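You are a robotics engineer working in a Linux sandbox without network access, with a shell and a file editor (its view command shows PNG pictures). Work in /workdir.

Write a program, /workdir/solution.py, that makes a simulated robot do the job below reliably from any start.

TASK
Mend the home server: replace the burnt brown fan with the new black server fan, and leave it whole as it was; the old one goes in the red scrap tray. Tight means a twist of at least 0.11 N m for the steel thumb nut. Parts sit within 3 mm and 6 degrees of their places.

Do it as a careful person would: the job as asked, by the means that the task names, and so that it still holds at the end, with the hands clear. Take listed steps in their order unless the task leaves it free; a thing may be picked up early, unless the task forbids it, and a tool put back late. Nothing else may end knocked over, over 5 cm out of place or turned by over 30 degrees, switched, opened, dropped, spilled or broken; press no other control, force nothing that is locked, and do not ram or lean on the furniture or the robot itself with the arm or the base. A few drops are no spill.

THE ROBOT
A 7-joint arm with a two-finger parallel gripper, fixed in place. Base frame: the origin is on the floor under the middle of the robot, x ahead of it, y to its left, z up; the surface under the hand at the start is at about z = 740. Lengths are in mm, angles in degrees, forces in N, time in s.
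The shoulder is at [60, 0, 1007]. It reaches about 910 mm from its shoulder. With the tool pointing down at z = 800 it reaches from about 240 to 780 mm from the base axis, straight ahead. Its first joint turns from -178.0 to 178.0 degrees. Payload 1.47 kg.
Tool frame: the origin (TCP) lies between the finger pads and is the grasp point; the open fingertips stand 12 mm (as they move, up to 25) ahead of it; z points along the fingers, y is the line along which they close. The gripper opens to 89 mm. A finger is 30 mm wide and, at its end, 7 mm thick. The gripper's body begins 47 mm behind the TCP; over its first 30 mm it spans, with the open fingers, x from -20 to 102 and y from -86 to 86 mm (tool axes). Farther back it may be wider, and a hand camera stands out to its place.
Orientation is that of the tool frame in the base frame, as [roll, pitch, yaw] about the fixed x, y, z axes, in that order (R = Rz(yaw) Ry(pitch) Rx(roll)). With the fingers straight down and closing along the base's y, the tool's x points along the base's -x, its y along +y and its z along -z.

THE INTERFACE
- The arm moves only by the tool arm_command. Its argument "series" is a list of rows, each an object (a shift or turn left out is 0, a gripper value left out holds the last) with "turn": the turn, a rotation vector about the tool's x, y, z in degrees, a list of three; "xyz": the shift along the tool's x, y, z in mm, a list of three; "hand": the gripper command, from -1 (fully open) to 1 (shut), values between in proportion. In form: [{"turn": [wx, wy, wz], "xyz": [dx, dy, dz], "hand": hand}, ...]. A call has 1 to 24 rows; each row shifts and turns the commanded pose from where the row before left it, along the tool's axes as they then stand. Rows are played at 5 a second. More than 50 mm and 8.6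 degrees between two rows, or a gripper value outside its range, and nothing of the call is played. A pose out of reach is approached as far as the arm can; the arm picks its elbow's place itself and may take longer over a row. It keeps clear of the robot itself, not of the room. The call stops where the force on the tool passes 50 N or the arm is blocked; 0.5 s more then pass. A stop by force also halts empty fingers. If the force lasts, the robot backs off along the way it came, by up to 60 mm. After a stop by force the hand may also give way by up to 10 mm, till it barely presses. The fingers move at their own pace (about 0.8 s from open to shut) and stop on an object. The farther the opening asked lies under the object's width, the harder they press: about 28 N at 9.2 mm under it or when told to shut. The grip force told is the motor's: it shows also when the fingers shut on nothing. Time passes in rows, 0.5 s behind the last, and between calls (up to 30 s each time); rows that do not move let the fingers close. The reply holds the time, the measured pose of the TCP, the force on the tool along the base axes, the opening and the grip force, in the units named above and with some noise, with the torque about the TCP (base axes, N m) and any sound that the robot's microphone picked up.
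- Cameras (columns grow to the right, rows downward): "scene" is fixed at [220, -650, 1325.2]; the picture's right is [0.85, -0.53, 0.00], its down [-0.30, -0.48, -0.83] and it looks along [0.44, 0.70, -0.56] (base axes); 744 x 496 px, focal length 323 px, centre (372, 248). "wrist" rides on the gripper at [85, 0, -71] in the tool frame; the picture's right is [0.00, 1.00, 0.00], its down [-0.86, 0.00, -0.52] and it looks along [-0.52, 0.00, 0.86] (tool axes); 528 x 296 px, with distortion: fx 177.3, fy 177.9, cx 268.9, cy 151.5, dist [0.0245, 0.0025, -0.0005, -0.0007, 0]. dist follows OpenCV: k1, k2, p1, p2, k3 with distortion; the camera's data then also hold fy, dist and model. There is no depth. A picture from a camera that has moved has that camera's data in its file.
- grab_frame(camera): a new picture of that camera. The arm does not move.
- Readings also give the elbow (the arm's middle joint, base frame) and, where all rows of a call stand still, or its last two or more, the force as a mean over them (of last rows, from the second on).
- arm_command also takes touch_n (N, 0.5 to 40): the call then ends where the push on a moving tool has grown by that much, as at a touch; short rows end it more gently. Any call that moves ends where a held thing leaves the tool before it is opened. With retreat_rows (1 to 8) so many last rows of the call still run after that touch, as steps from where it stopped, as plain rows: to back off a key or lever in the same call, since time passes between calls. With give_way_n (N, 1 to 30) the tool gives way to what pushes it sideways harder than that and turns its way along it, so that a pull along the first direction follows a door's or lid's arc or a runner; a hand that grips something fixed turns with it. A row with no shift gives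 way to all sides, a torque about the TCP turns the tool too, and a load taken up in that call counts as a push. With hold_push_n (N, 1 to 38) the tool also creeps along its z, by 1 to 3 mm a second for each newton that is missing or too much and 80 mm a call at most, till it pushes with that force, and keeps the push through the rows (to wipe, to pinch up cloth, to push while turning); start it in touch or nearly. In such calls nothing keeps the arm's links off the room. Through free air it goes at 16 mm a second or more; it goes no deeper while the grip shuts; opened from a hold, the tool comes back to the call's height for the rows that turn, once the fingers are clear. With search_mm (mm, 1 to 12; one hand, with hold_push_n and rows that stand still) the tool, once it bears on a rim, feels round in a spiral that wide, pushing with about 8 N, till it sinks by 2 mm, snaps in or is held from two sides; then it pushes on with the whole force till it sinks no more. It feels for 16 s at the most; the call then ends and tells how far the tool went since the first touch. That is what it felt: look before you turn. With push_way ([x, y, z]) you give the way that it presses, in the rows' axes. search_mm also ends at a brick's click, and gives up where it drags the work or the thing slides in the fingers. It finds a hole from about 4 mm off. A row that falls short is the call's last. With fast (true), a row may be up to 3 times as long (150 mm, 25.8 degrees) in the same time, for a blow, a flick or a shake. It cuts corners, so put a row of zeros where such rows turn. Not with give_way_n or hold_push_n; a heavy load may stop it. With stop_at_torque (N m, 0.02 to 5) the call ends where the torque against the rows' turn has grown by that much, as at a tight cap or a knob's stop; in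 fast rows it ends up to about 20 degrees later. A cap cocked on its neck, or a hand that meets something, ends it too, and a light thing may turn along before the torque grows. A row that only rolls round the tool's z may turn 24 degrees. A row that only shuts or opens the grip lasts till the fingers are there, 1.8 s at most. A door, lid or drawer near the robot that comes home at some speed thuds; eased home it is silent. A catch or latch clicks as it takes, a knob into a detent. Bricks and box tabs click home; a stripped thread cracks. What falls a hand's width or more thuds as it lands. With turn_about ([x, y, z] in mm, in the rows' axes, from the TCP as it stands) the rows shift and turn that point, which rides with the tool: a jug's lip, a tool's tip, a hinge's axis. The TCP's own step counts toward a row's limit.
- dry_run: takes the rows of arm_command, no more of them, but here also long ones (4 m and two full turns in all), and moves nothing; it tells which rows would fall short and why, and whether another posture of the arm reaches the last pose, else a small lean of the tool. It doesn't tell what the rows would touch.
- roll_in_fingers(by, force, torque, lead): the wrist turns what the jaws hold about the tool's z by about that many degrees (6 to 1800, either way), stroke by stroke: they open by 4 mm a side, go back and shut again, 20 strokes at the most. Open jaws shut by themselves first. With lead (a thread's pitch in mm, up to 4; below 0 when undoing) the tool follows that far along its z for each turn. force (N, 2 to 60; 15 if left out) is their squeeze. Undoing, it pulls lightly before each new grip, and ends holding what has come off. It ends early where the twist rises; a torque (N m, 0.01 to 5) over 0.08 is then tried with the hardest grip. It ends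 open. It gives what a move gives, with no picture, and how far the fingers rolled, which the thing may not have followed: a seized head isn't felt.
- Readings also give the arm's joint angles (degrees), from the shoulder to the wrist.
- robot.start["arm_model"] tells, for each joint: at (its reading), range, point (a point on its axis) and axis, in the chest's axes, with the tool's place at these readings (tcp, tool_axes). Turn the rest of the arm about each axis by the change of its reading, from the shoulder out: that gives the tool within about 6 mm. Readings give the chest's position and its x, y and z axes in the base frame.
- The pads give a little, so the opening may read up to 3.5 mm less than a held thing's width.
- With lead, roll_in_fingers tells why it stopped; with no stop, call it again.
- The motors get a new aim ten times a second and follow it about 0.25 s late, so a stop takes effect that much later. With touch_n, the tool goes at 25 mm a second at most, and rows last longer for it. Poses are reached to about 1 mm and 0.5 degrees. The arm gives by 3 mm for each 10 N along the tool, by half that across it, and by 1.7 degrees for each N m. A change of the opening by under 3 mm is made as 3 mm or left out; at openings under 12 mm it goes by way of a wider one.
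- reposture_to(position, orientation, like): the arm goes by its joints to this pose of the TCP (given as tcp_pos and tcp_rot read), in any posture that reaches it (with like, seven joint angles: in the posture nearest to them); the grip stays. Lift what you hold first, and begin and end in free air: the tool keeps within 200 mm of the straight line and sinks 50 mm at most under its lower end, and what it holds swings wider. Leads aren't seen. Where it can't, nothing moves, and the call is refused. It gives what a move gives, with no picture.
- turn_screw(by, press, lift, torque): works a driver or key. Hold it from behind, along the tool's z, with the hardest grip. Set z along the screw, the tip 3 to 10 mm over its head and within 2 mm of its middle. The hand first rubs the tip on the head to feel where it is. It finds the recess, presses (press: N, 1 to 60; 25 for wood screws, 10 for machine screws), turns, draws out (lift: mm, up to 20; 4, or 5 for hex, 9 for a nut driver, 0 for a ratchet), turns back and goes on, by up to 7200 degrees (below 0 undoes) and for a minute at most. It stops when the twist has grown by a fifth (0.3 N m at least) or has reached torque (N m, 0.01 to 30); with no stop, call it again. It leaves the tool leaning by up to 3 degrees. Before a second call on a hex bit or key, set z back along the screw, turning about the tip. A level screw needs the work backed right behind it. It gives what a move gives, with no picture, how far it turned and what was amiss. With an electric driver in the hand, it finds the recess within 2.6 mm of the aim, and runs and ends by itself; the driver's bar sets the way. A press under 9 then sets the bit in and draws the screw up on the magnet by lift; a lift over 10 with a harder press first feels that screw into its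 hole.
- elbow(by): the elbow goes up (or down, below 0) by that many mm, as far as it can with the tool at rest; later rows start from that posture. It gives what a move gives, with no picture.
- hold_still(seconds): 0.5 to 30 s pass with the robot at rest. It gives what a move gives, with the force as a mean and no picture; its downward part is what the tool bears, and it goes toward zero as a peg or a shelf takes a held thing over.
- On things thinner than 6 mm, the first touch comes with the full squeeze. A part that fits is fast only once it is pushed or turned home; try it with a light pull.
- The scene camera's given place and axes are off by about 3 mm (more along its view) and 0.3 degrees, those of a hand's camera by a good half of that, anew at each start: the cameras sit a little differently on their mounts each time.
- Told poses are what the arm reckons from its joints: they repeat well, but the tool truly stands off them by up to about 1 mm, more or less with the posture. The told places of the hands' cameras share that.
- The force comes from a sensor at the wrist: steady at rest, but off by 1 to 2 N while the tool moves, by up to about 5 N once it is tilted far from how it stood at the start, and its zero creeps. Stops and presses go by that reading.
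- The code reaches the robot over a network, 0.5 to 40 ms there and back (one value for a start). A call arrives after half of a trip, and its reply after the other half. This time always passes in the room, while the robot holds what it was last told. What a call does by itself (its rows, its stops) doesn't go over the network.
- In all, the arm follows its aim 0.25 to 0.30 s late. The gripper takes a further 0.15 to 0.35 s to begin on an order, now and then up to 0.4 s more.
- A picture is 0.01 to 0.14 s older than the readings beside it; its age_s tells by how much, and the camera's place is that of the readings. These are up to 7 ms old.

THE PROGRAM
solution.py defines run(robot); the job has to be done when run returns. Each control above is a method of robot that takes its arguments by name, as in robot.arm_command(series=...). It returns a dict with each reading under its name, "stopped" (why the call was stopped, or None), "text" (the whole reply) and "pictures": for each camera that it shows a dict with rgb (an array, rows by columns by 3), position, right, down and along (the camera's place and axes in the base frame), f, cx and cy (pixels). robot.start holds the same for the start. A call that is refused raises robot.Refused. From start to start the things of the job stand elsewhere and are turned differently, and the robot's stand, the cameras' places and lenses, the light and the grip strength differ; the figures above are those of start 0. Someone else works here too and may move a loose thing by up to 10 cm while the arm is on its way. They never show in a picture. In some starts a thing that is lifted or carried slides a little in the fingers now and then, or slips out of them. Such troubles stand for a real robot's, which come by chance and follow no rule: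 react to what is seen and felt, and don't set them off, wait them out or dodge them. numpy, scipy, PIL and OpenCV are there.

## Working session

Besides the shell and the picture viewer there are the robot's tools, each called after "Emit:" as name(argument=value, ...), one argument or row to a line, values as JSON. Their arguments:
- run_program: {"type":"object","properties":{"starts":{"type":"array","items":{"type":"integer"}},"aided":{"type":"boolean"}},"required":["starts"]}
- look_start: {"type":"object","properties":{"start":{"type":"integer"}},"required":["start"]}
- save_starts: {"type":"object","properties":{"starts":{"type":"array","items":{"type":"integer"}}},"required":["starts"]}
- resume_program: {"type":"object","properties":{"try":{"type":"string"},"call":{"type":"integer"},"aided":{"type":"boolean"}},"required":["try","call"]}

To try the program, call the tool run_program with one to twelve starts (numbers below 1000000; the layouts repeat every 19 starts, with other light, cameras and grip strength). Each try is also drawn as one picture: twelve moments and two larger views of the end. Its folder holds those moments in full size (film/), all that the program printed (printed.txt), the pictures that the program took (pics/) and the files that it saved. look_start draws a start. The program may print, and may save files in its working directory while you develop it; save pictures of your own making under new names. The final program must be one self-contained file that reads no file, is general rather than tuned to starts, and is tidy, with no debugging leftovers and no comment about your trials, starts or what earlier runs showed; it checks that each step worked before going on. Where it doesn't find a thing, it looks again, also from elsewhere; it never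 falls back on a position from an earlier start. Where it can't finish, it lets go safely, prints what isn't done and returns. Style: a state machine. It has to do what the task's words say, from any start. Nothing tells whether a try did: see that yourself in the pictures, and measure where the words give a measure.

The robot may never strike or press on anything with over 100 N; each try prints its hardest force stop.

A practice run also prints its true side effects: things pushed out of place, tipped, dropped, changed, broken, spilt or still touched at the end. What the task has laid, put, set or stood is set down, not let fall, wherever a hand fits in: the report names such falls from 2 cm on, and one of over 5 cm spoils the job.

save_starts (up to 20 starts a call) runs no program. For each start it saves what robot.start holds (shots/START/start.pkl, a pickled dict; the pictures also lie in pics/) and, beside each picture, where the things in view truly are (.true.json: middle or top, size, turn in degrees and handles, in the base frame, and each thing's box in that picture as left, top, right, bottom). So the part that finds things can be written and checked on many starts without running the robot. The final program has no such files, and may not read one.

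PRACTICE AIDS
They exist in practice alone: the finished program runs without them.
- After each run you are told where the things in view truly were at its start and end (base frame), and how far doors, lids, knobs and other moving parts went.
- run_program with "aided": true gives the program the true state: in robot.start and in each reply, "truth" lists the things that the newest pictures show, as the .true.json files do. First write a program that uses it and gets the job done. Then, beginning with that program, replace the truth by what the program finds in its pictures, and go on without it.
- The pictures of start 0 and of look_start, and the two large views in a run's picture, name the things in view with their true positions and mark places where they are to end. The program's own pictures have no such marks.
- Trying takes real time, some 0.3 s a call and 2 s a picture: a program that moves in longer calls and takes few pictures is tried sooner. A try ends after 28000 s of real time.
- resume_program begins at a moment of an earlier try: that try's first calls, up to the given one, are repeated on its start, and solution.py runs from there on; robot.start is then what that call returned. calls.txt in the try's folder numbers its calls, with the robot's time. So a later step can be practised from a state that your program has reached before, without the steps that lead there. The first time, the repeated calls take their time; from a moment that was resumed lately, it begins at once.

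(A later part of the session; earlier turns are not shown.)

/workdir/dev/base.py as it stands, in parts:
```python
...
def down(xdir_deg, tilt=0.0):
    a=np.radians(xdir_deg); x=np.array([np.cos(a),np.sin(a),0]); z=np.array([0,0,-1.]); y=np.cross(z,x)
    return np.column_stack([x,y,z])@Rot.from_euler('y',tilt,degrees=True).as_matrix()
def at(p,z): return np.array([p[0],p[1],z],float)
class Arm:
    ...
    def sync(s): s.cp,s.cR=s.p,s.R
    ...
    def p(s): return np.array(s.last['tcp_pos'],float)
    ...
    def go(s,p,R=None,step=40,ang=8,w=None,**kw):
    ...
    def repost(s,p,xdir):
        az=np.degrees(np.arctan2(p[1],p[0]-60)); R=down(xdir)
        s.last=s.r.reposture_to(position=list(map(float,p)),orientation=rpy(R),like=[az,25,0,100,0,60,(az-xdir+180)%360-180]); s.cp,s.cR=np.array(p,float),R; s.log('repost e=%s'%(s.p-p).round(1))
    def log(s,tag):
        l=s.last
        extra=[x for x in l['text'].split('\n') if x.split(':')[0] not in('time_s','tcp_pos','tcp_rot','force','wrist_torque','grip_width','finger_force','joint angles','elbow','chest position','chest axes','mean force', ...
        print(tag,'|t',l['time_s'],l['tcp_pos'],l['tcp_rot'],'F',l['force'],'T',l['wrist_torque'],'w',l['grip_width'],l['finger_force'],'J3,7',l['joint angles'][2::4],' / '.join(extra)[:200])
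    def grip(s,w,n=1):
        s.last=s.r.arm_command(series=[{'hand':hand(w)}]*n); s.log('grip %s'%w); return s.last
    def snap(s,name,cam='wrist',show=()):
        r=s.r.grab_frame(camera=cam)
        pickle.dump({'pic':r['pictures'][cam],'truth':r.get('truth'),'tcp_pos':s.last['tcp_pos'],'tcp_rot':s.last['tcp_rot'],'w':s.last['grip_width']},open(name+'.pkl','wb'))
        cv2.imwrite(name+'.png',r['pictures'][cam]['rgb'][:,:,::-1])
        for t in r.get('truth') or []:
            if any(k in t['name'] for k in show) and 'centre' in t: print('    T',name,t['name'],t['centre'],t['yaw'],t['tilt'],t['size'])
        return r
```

View /tmp/a.png

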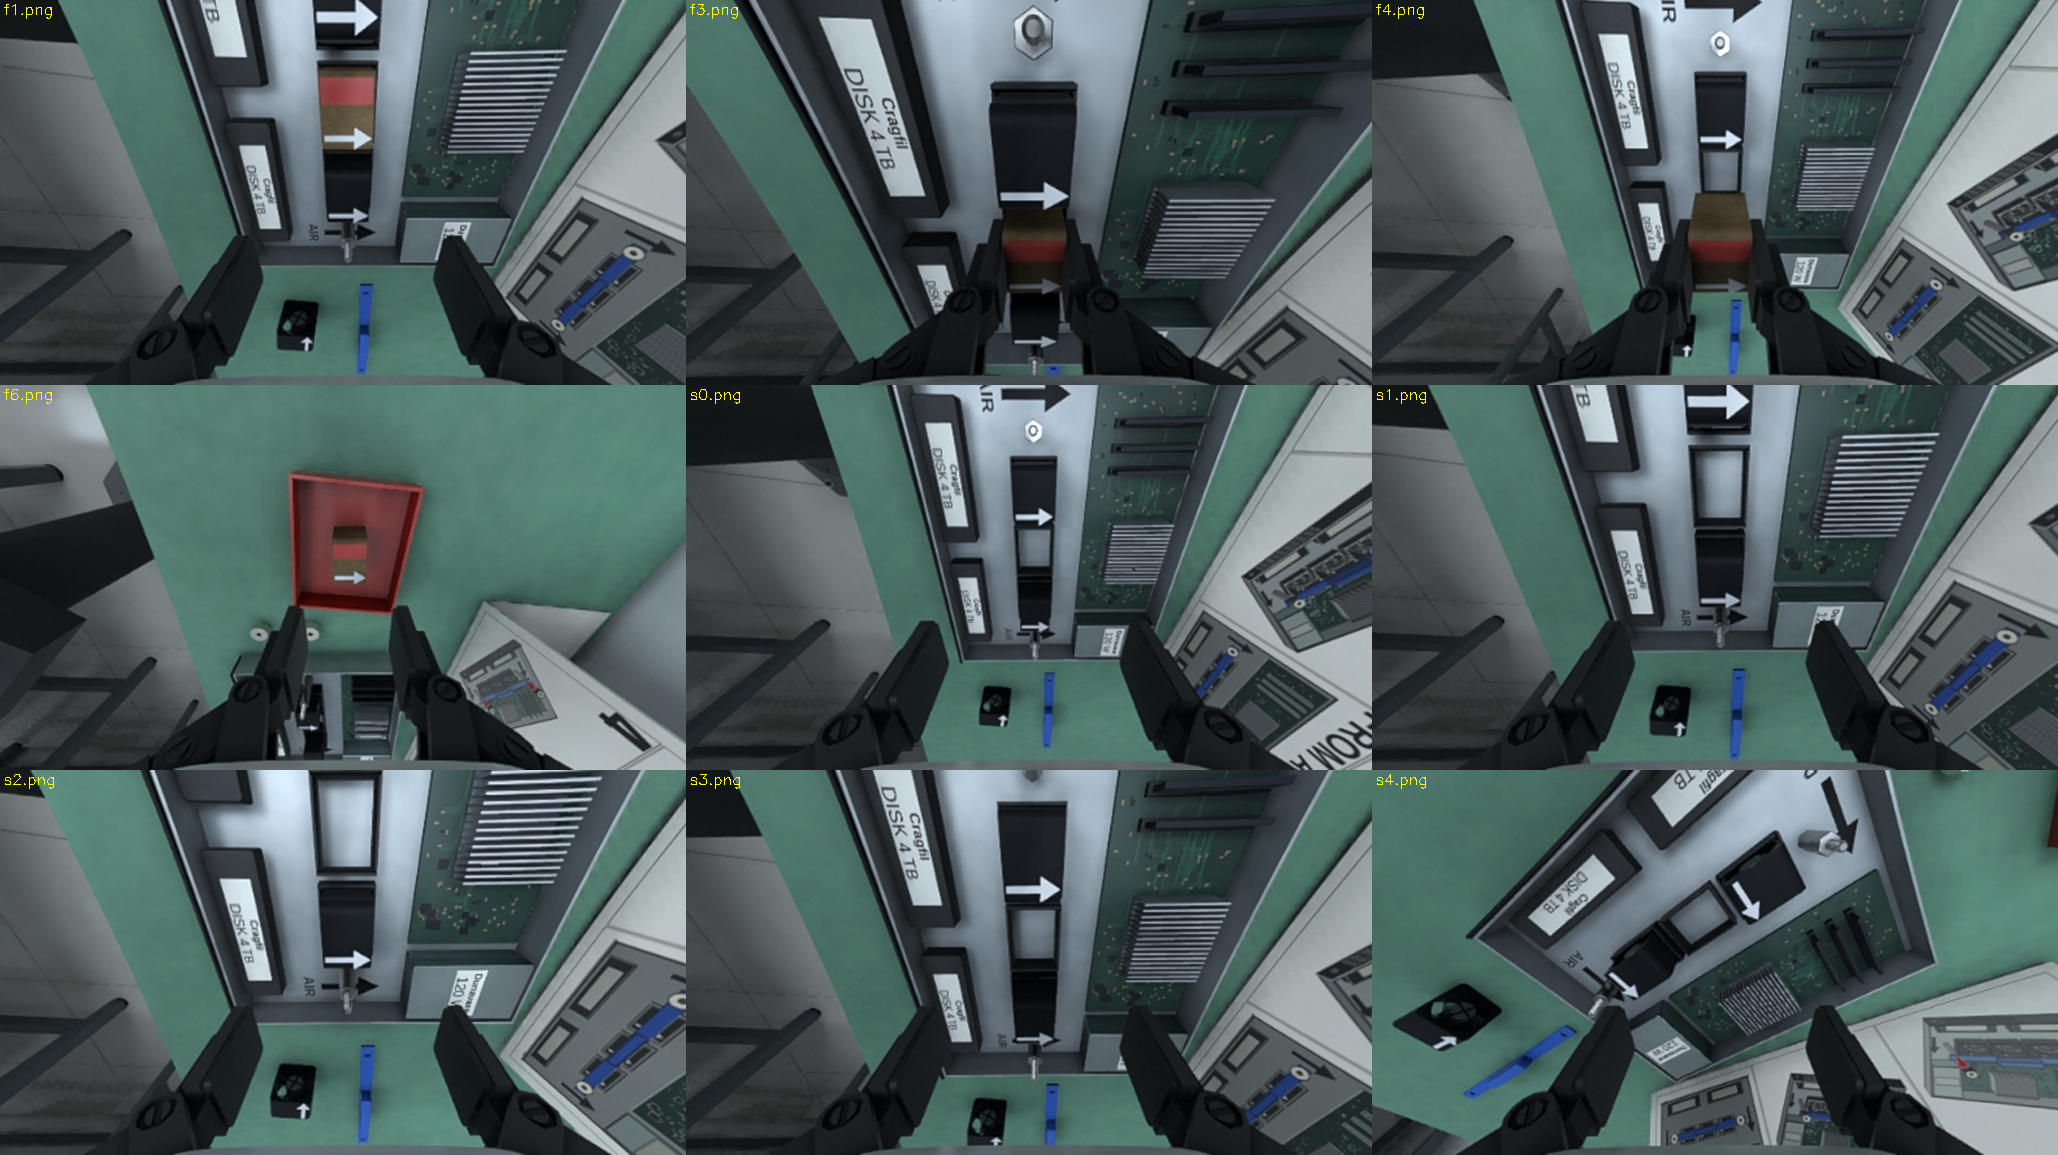

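View /tmp/b.png

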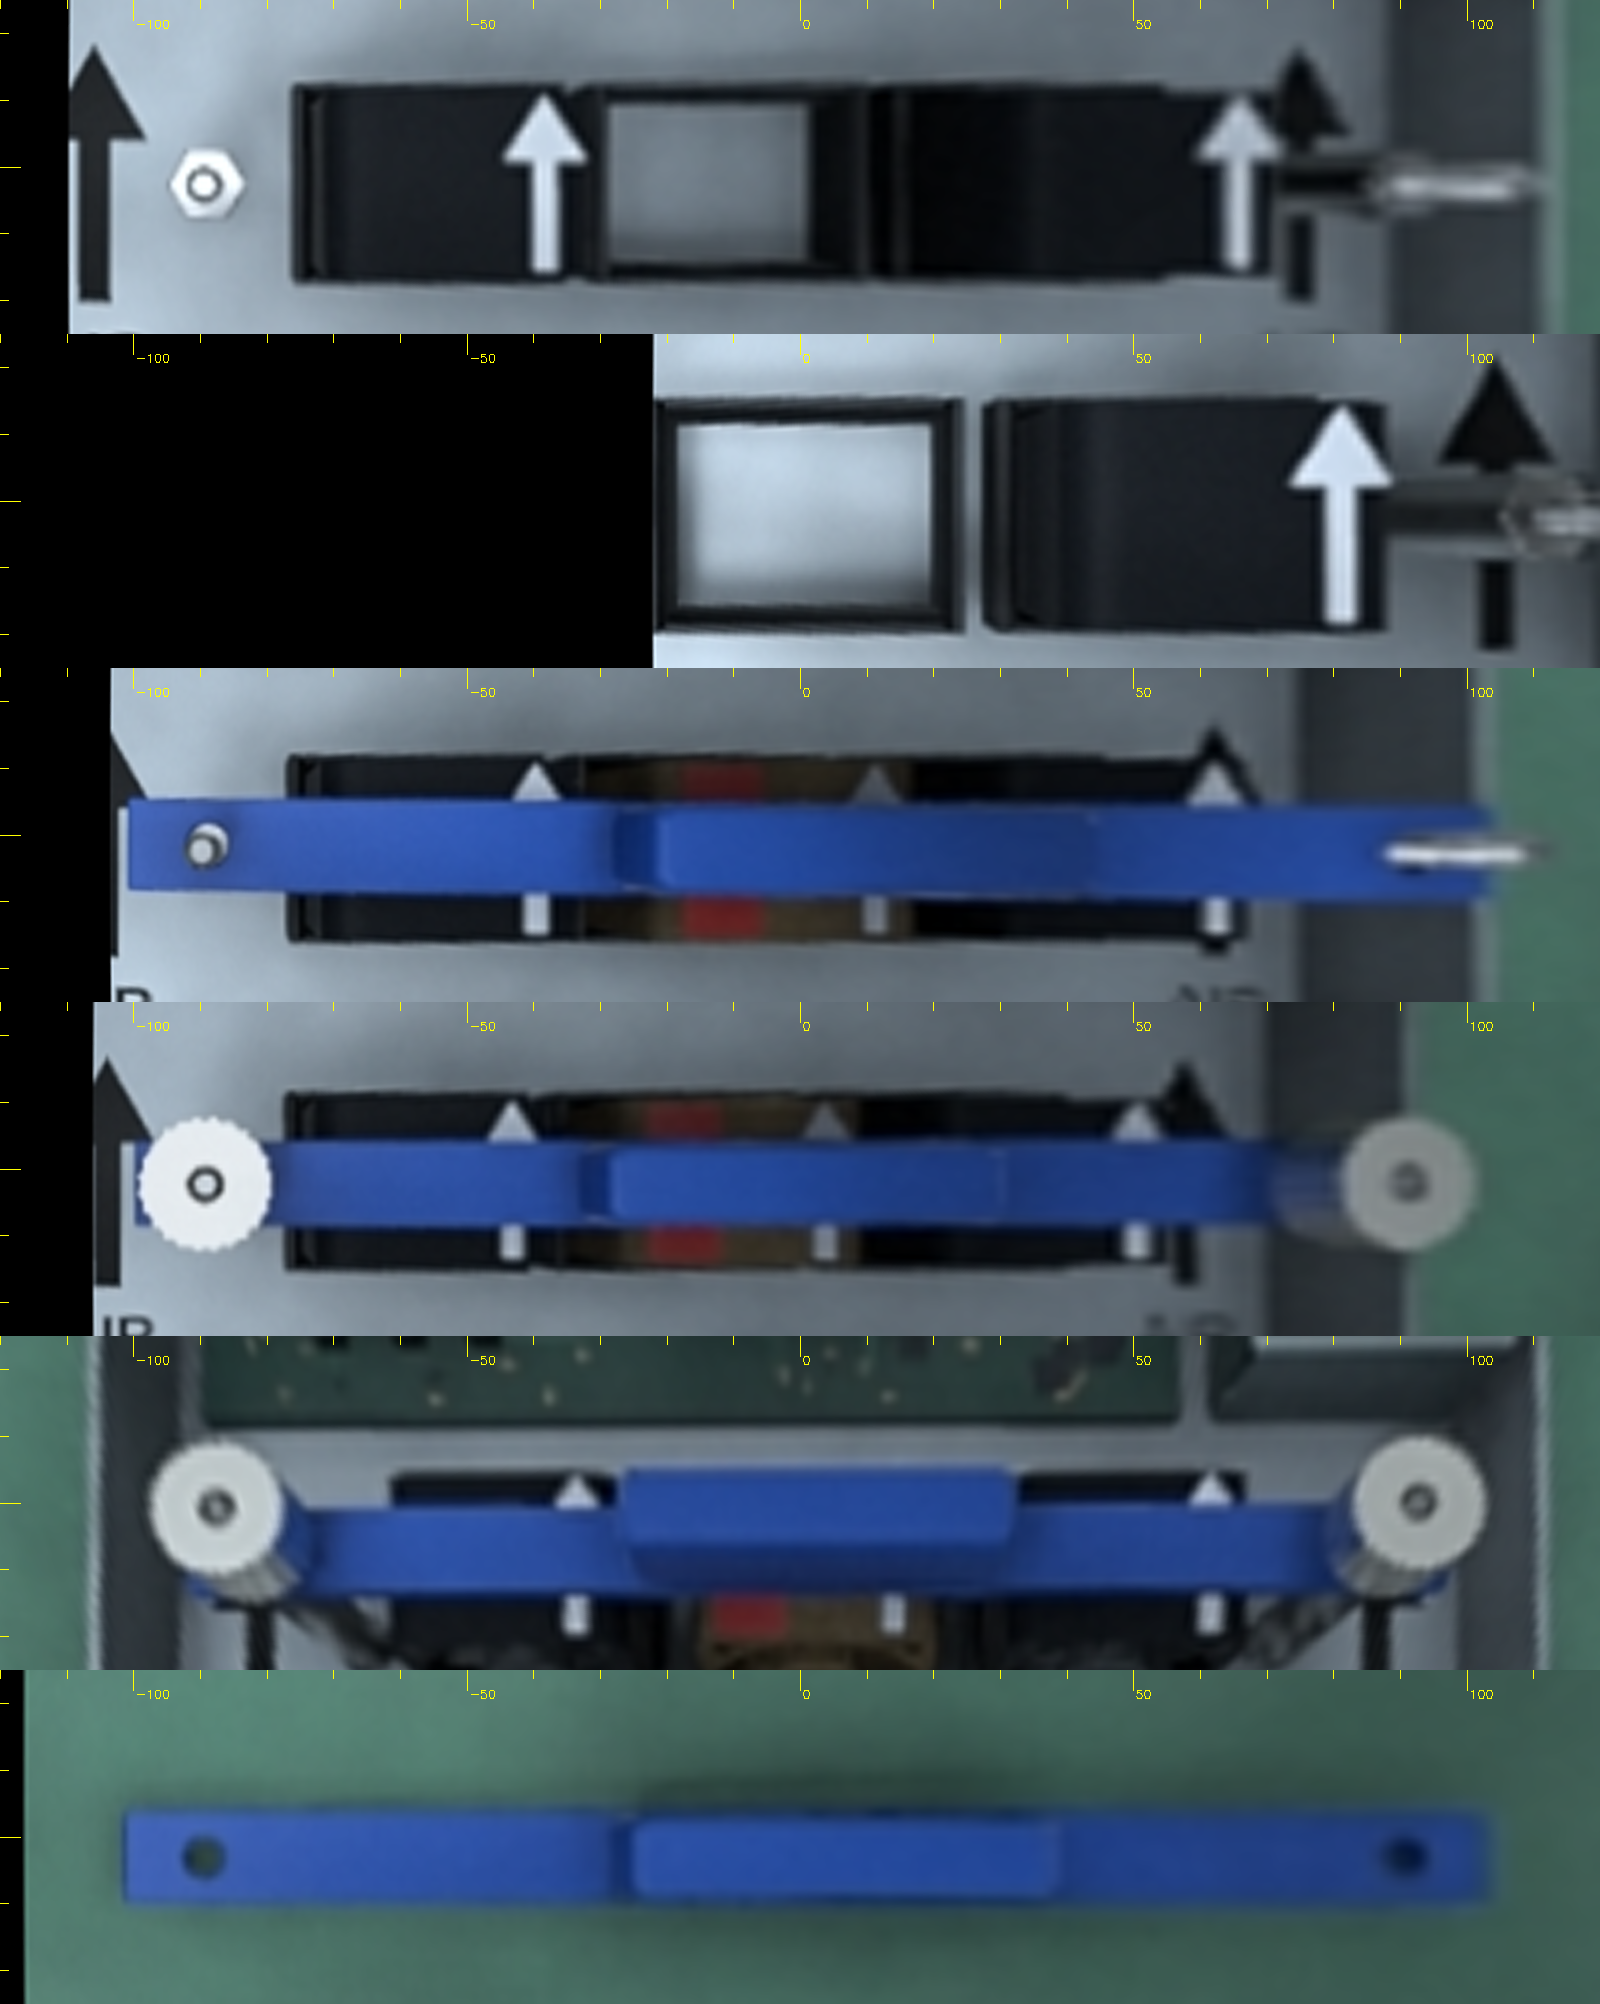

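```bash
cd /workdir && tail -2 runs/005_start9/calls.txt; grep -n "extra=" dev/base.py | cut -c1-400; cat dev/base.py > solution.py; cat >> solution.py <<'E'
def run(robot):
    a=Arm(robot)
    c=np.array([484.35,373.75,793]); yaw=-40.8
    u=np.array([np.cos(np.radians(yaw)),np.sin(np.radians(yaw)),0]); v=np.array([-u[1],u[0],0])
    def search(push=10,mm=4,n=4):
        a.last=robot.arm_command(series=[{'xyz':[0,0,0]}]*n,hold_push_n=push,search_mm=mm); a.log('  search'); print('     ',[x for x in a.last['text'].split('\n') if 'mm' in x and 'truth' not in x]); a.cp=a.p
    f=np.array([622.5,179,0])
    a.repost(at(f,900),41); a.go(at(f,860),w=45); a.snap('g0'); a.go(at(f,810)); a.go(at(f,785),step=5,touch_n=5); a.grip(0); a.snap('g1'); a.go(at(f,860)); a.snap('g2')
    a.go(at(c,860),down(yaw)); a.snap('g3',show=['fan'])
    for du,dv in ((1.5,0),(0,1.5),(-3,0),(0,-3)):
        print('FAN',du,dv)
        a.go(at(c+u*du+v*dv,810),step=10); a.go(at(a.cp,780),step=1.5,touch_n=6)
        if a.p[2]>792: search()
        a.snap('g4',show=['fan'])
        if dv==-3: break
        a.go(at(a.cp,815),step=3)
    a.go(at(a.cp,780),step=1,touch_n=20); a.grip(45); a.go(at(c,860)); a.snap('g5',show=['fan'])
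    b=np.array([716,198.9,0])
    a.repost(at(c,900),yaw+180); a.go(at(b,860),w=30); a.go(at(b,790)); a.go(at(b,770.5),step=3,touch_n=5); a.grip(0); a.go(at(b,860)); a.go(at(c,860)); a.snap('k0',show=['bar'])
    for du,dv,dy in ((1.5,0,0),(0,2,0),(0,0,1.3),(0,0,0)):
        print('BAR',du,dv,dy)
        a.go(at(c+u*du+v*dv,835),down(yaw+180+dy),step=10); a.snap('k1'); a.go(at(a.cp,805),step=1.5,touch_n=5)
        if a.p[2]>818: search()
        a.snap('k2',show=['bar'])
        if (du,dv,dy)==(0,0,0): break
        a.go(at(a.cp,840),step=3)
    a.grip(30); a.go(at(c,860)); a.snap('k3',show=['bar'])
    n=np.array([357.8,496.8,0]); s=c-u*90
    a.go(at(n,860),w=36); a.go(at(n,790)); a.go(at(n,766.5),step=3,touch_n=5); a.grip(0); a.snap('m0'); a.go(at(n,860)); a.go(at(s,860)); a.snap('m1',show=['nut'])
    for du,dv in ((1.5,0),(0,-3),(0,0)):
        print('NUT',du,dv)
        a.go(at(s+u*du+v*dv,833),step=10); a.go(at(a.cp,805),step=1.5,touch_n=4)
        if a.p[2]>822: search(push=8)
        a.snap('m2',show=['nut'])
        if (du,dv)==(0,0): break
        a.go(at(a.cp,840),step=3)
    az=np.degrees(np.arctan2(s[1],s[0]-60))
    def roll(deg,dz=0,**kw):
        k=int(np.ceil(abs(deg)/24)); rows=[{'turn':[0,0,deg/k],'xyz':[0,0,dz/k]}]*k
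        a.last=robot.arm_command(series=rows,**kw); a.log('  roll %d'%deg)
    for i in range(13):
        a.grip(14)
        roll(200,0.44,stop_at_torque=0.12)
        a.snap('m3',show=['nut'])
        if a.last['stopped']: break
        a.grip(30); roll(-200)
    for tq in (0.05,0.05,0.1,0.1,0.2,0.3):
        a.grip(0)
        a.last=robot.arm_command(series=[{'turn':[0,0,2]}]*15,stop_at_torque=tq); a.log('  tighten %s'%tq)
        a.snap('m4',show=['nut'])
    a.grip(36); a.sync(); a.go(at(a.p,880))
E
```

```text
179 568.6 s grab_frame
180 569.6 s arm_command
50:        extra=[x for x in l['text'].split('\n') if x.split(':')[0] not in('time_s','tcp_pos','tcp_rot','force','wrist_torque','grip_width','finger_force','joint angles','elbow','chest position','chest axes','mean force',"truth","joints allow a turn about the tool's z of")]
```

Emit:
resume_program(
  try="005_start9",
  call=180,
  aided=true,
)

```text
start 9: the program ran to its end; ended at 815 s after 161 calls; force stops 0; side effects: none; picture: runs/006_start9/film.png
truly, at the start (base frame, mm): open home server middle [498.0, 390.0, 770.0], turned -41.0 degrees; black server fan middle [445.0, 408.0, 765.0], turned -41.0 degrees; black server fan middle [623.0, 179.0, 760.0], turned 41.0 degrees; black server fan middle [524.0, 340.0, 765.0], turned -41.0 degrees; blue fan bar middle [484.0, 374.0, 793.0], turned -41.0 degrees; steel thumb nut middle [416.0, 433.0, 794.0], turned -41.0 degrees; steel thumb nut middle [552.0, 315.0, 794.0], turned -41.0 degrees; burnt brown fan middle [484.0, 374.0, 765.0], turned -41.0 degrees; red scrap tray top [307.0, 601.0, 744.0], turned -47.0 degrees; server leaflet middle [648.0, 564.0, 883.0], turned -48.0 degrees
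truly, at the end (base frame, mm): open home server middle [497.0, 389.0, 770.0], turned -41.0 degrees; black server fan middle [444.0, 408.0, 765.0], turned -41.0 degrees; black server fan middle [484.0, 373.0, 765.0], turned -41.0 degrees; black server fan middle [523.0, 340.0, 765.0], turned -41.0 degrees; blue fan bar middle [484.0, 374.0, 793.0], turned -41.0 degrees; steel thumb nut middle [318.0, 453.0, 746.0], turned 135.0 degrees; steel thumb nut middle [415.0, 432.0, 794.0], turned -48.0 degrees; burnt brown fan middle [307.0, 601.0, 764.0], turned -41.0 degrees; red scrap tray top [307.0, 601.0, 744.0], turned -47.0 degrees; red scrap tray middle [307.0, 601.0, 754.0], turned -47.0 degrees; server leaflet middle [648.0, 564.0, 883.0], turned -48.0 degrees
easured one
    T m4 steel thumb nut [318.0, 453.0, 746.0] 135.0 0 [20.0, 20.0, 13.0]
    T m4 steel thumb nut [415.0, 432.0, 794.0] -27.0 0 [20.0, 20.0, 13.0]
grip 0 |t 802.8 [415.5, 431.0, 818.3] [-179.1, 1.0, -49.9] F [0.3, -0.2, 0.0] T [0.01, 0.04, 0.01] w 18.4 27.7 J3,7 [-20.1, 90.7] 
  tighten 0.1 |t 803.7 [415.4, 431.0, 818.3] [-179.1, 0.9, -50.5] F [0.2, -0.1, 0.0] T [0.0, 0.04, -0.05] w 18.4 28.0 J3,7 [-20.2, 91.3] stopped in row 2: the torque grew by the amount asked; the commanded pose is now the measured one
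    T m4 steel thumb nut [318.0, 453.0, 746.0] 135.0 0 [20.0, 20.0, 13.0]
    T m4 steel thumb nut [415.0, 432.0, 794.0] -28.0 0 [20.0, 20.0, 13.0]
grip 0 |t 804.6 [415.5, 431.0, 818.3] [-179.1, 1.0, -50.4] F [0.2, -0.2, -0.1] T [-0.01, 0.02, 0.01] w 18.4 27.4 J3,7 [-20.2, 91.2] 
  tighten 0.1 |t 805.5 [415.4, 431.1, 818.3] [-179.1, 0.9, -50.8] F [0.2, -0.3, 0.1] T [0.0, 0.02, 0.04] w 18.4 28.0 J3,7 [-20.2, 91.7] stopped in row 2: the torque grew by the amount asked; the commanded pose is now the measured one
    T m4 steel thumb nut [318.0, 453.0, 746.0] 135.0 0 [20.0, 20.0, 13.0]
    T m4 steel thumb nut [415.0, 432.0, 794.0] -28.0 0 [20.0, 20.0, 13.0]
grip 0 |t 806.3 [415.4, 431.1, 818.3] [-179.1, 0.9, -50.8] F [0.3, -0.2, -0.1] T [0.03, 0.02, 0.03] w 18.4 27.8 J3,7 [-20.2, 91.7] 
  tighten 0.2 |t 809.9 [415.3, 431.0, 818.3] [-179.3, 1.0, -65.1] F [-0.1, -0.1, 0.0] T [-0.02, 0.04, -0.03] w 18.9 28.0 J3,7 [-22.6, 105.1] stopped in row 8: the torque grew by the amount asked; the commanded pose is now the measured one
    T m4 steel thumb nut [318.0, 453.0, 746.0] 135.0 0 [20.0, 20.0, 13.0]
    T m4 steel thumb nut [415.0, 432.0, 794.0] -41.0 0 [20.0, 20.0, 13.0]
grip 0 |t 810.7 [415.3, 431.0, 818.3] [-179.3, 1.0, -65.0] F [0.0, 0.0, -0.1] T [-0.01, 0.01, 0.0] w 18.9 27.9 J3,7 [-22.6, 105.0] 
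  tighten 0.3 |t 813.1 [415.2, 431.1, 818.3] [-179.4, 0.9, -72.6] F [0.2, -0.2, 0.0] T [0.03, 0.06, -0.03] w 18.9 27.6 J3,7 [-23.9, 112.2] stopped in row 6: the torque grew by the amount asked; the commanded pose is now the measured one
    T m4 steel thumb nut [318.0, 453.0, 746.0] 135.0 0 [20.0, 20.0, 13.0]
    T m4 steel thumb nut [415.0, 432.0, 794.0] -48.0 0 [20.0, 20.0, 13.0]
grip 36 |t 814.3 [415.2, 431.1, 818.3] [-179.4, 0.9, -72.4] F [0.2, 0.0, -0.1] T [0.0, 0.03, 0.01] w 36.0 0.1 J3,7 [-23.8, 112.0] 
go e=[-0.3 -0.6 -0.6] |t 815.3 [414.9, 430.5, 879.4] [-179.4, 0.8, -72.4] F [0.0, 0.0, -0.5] T [0.0, 0.0, 0.02] w 36.0 0.0 J3,7 [-25.4, 114.4]
```

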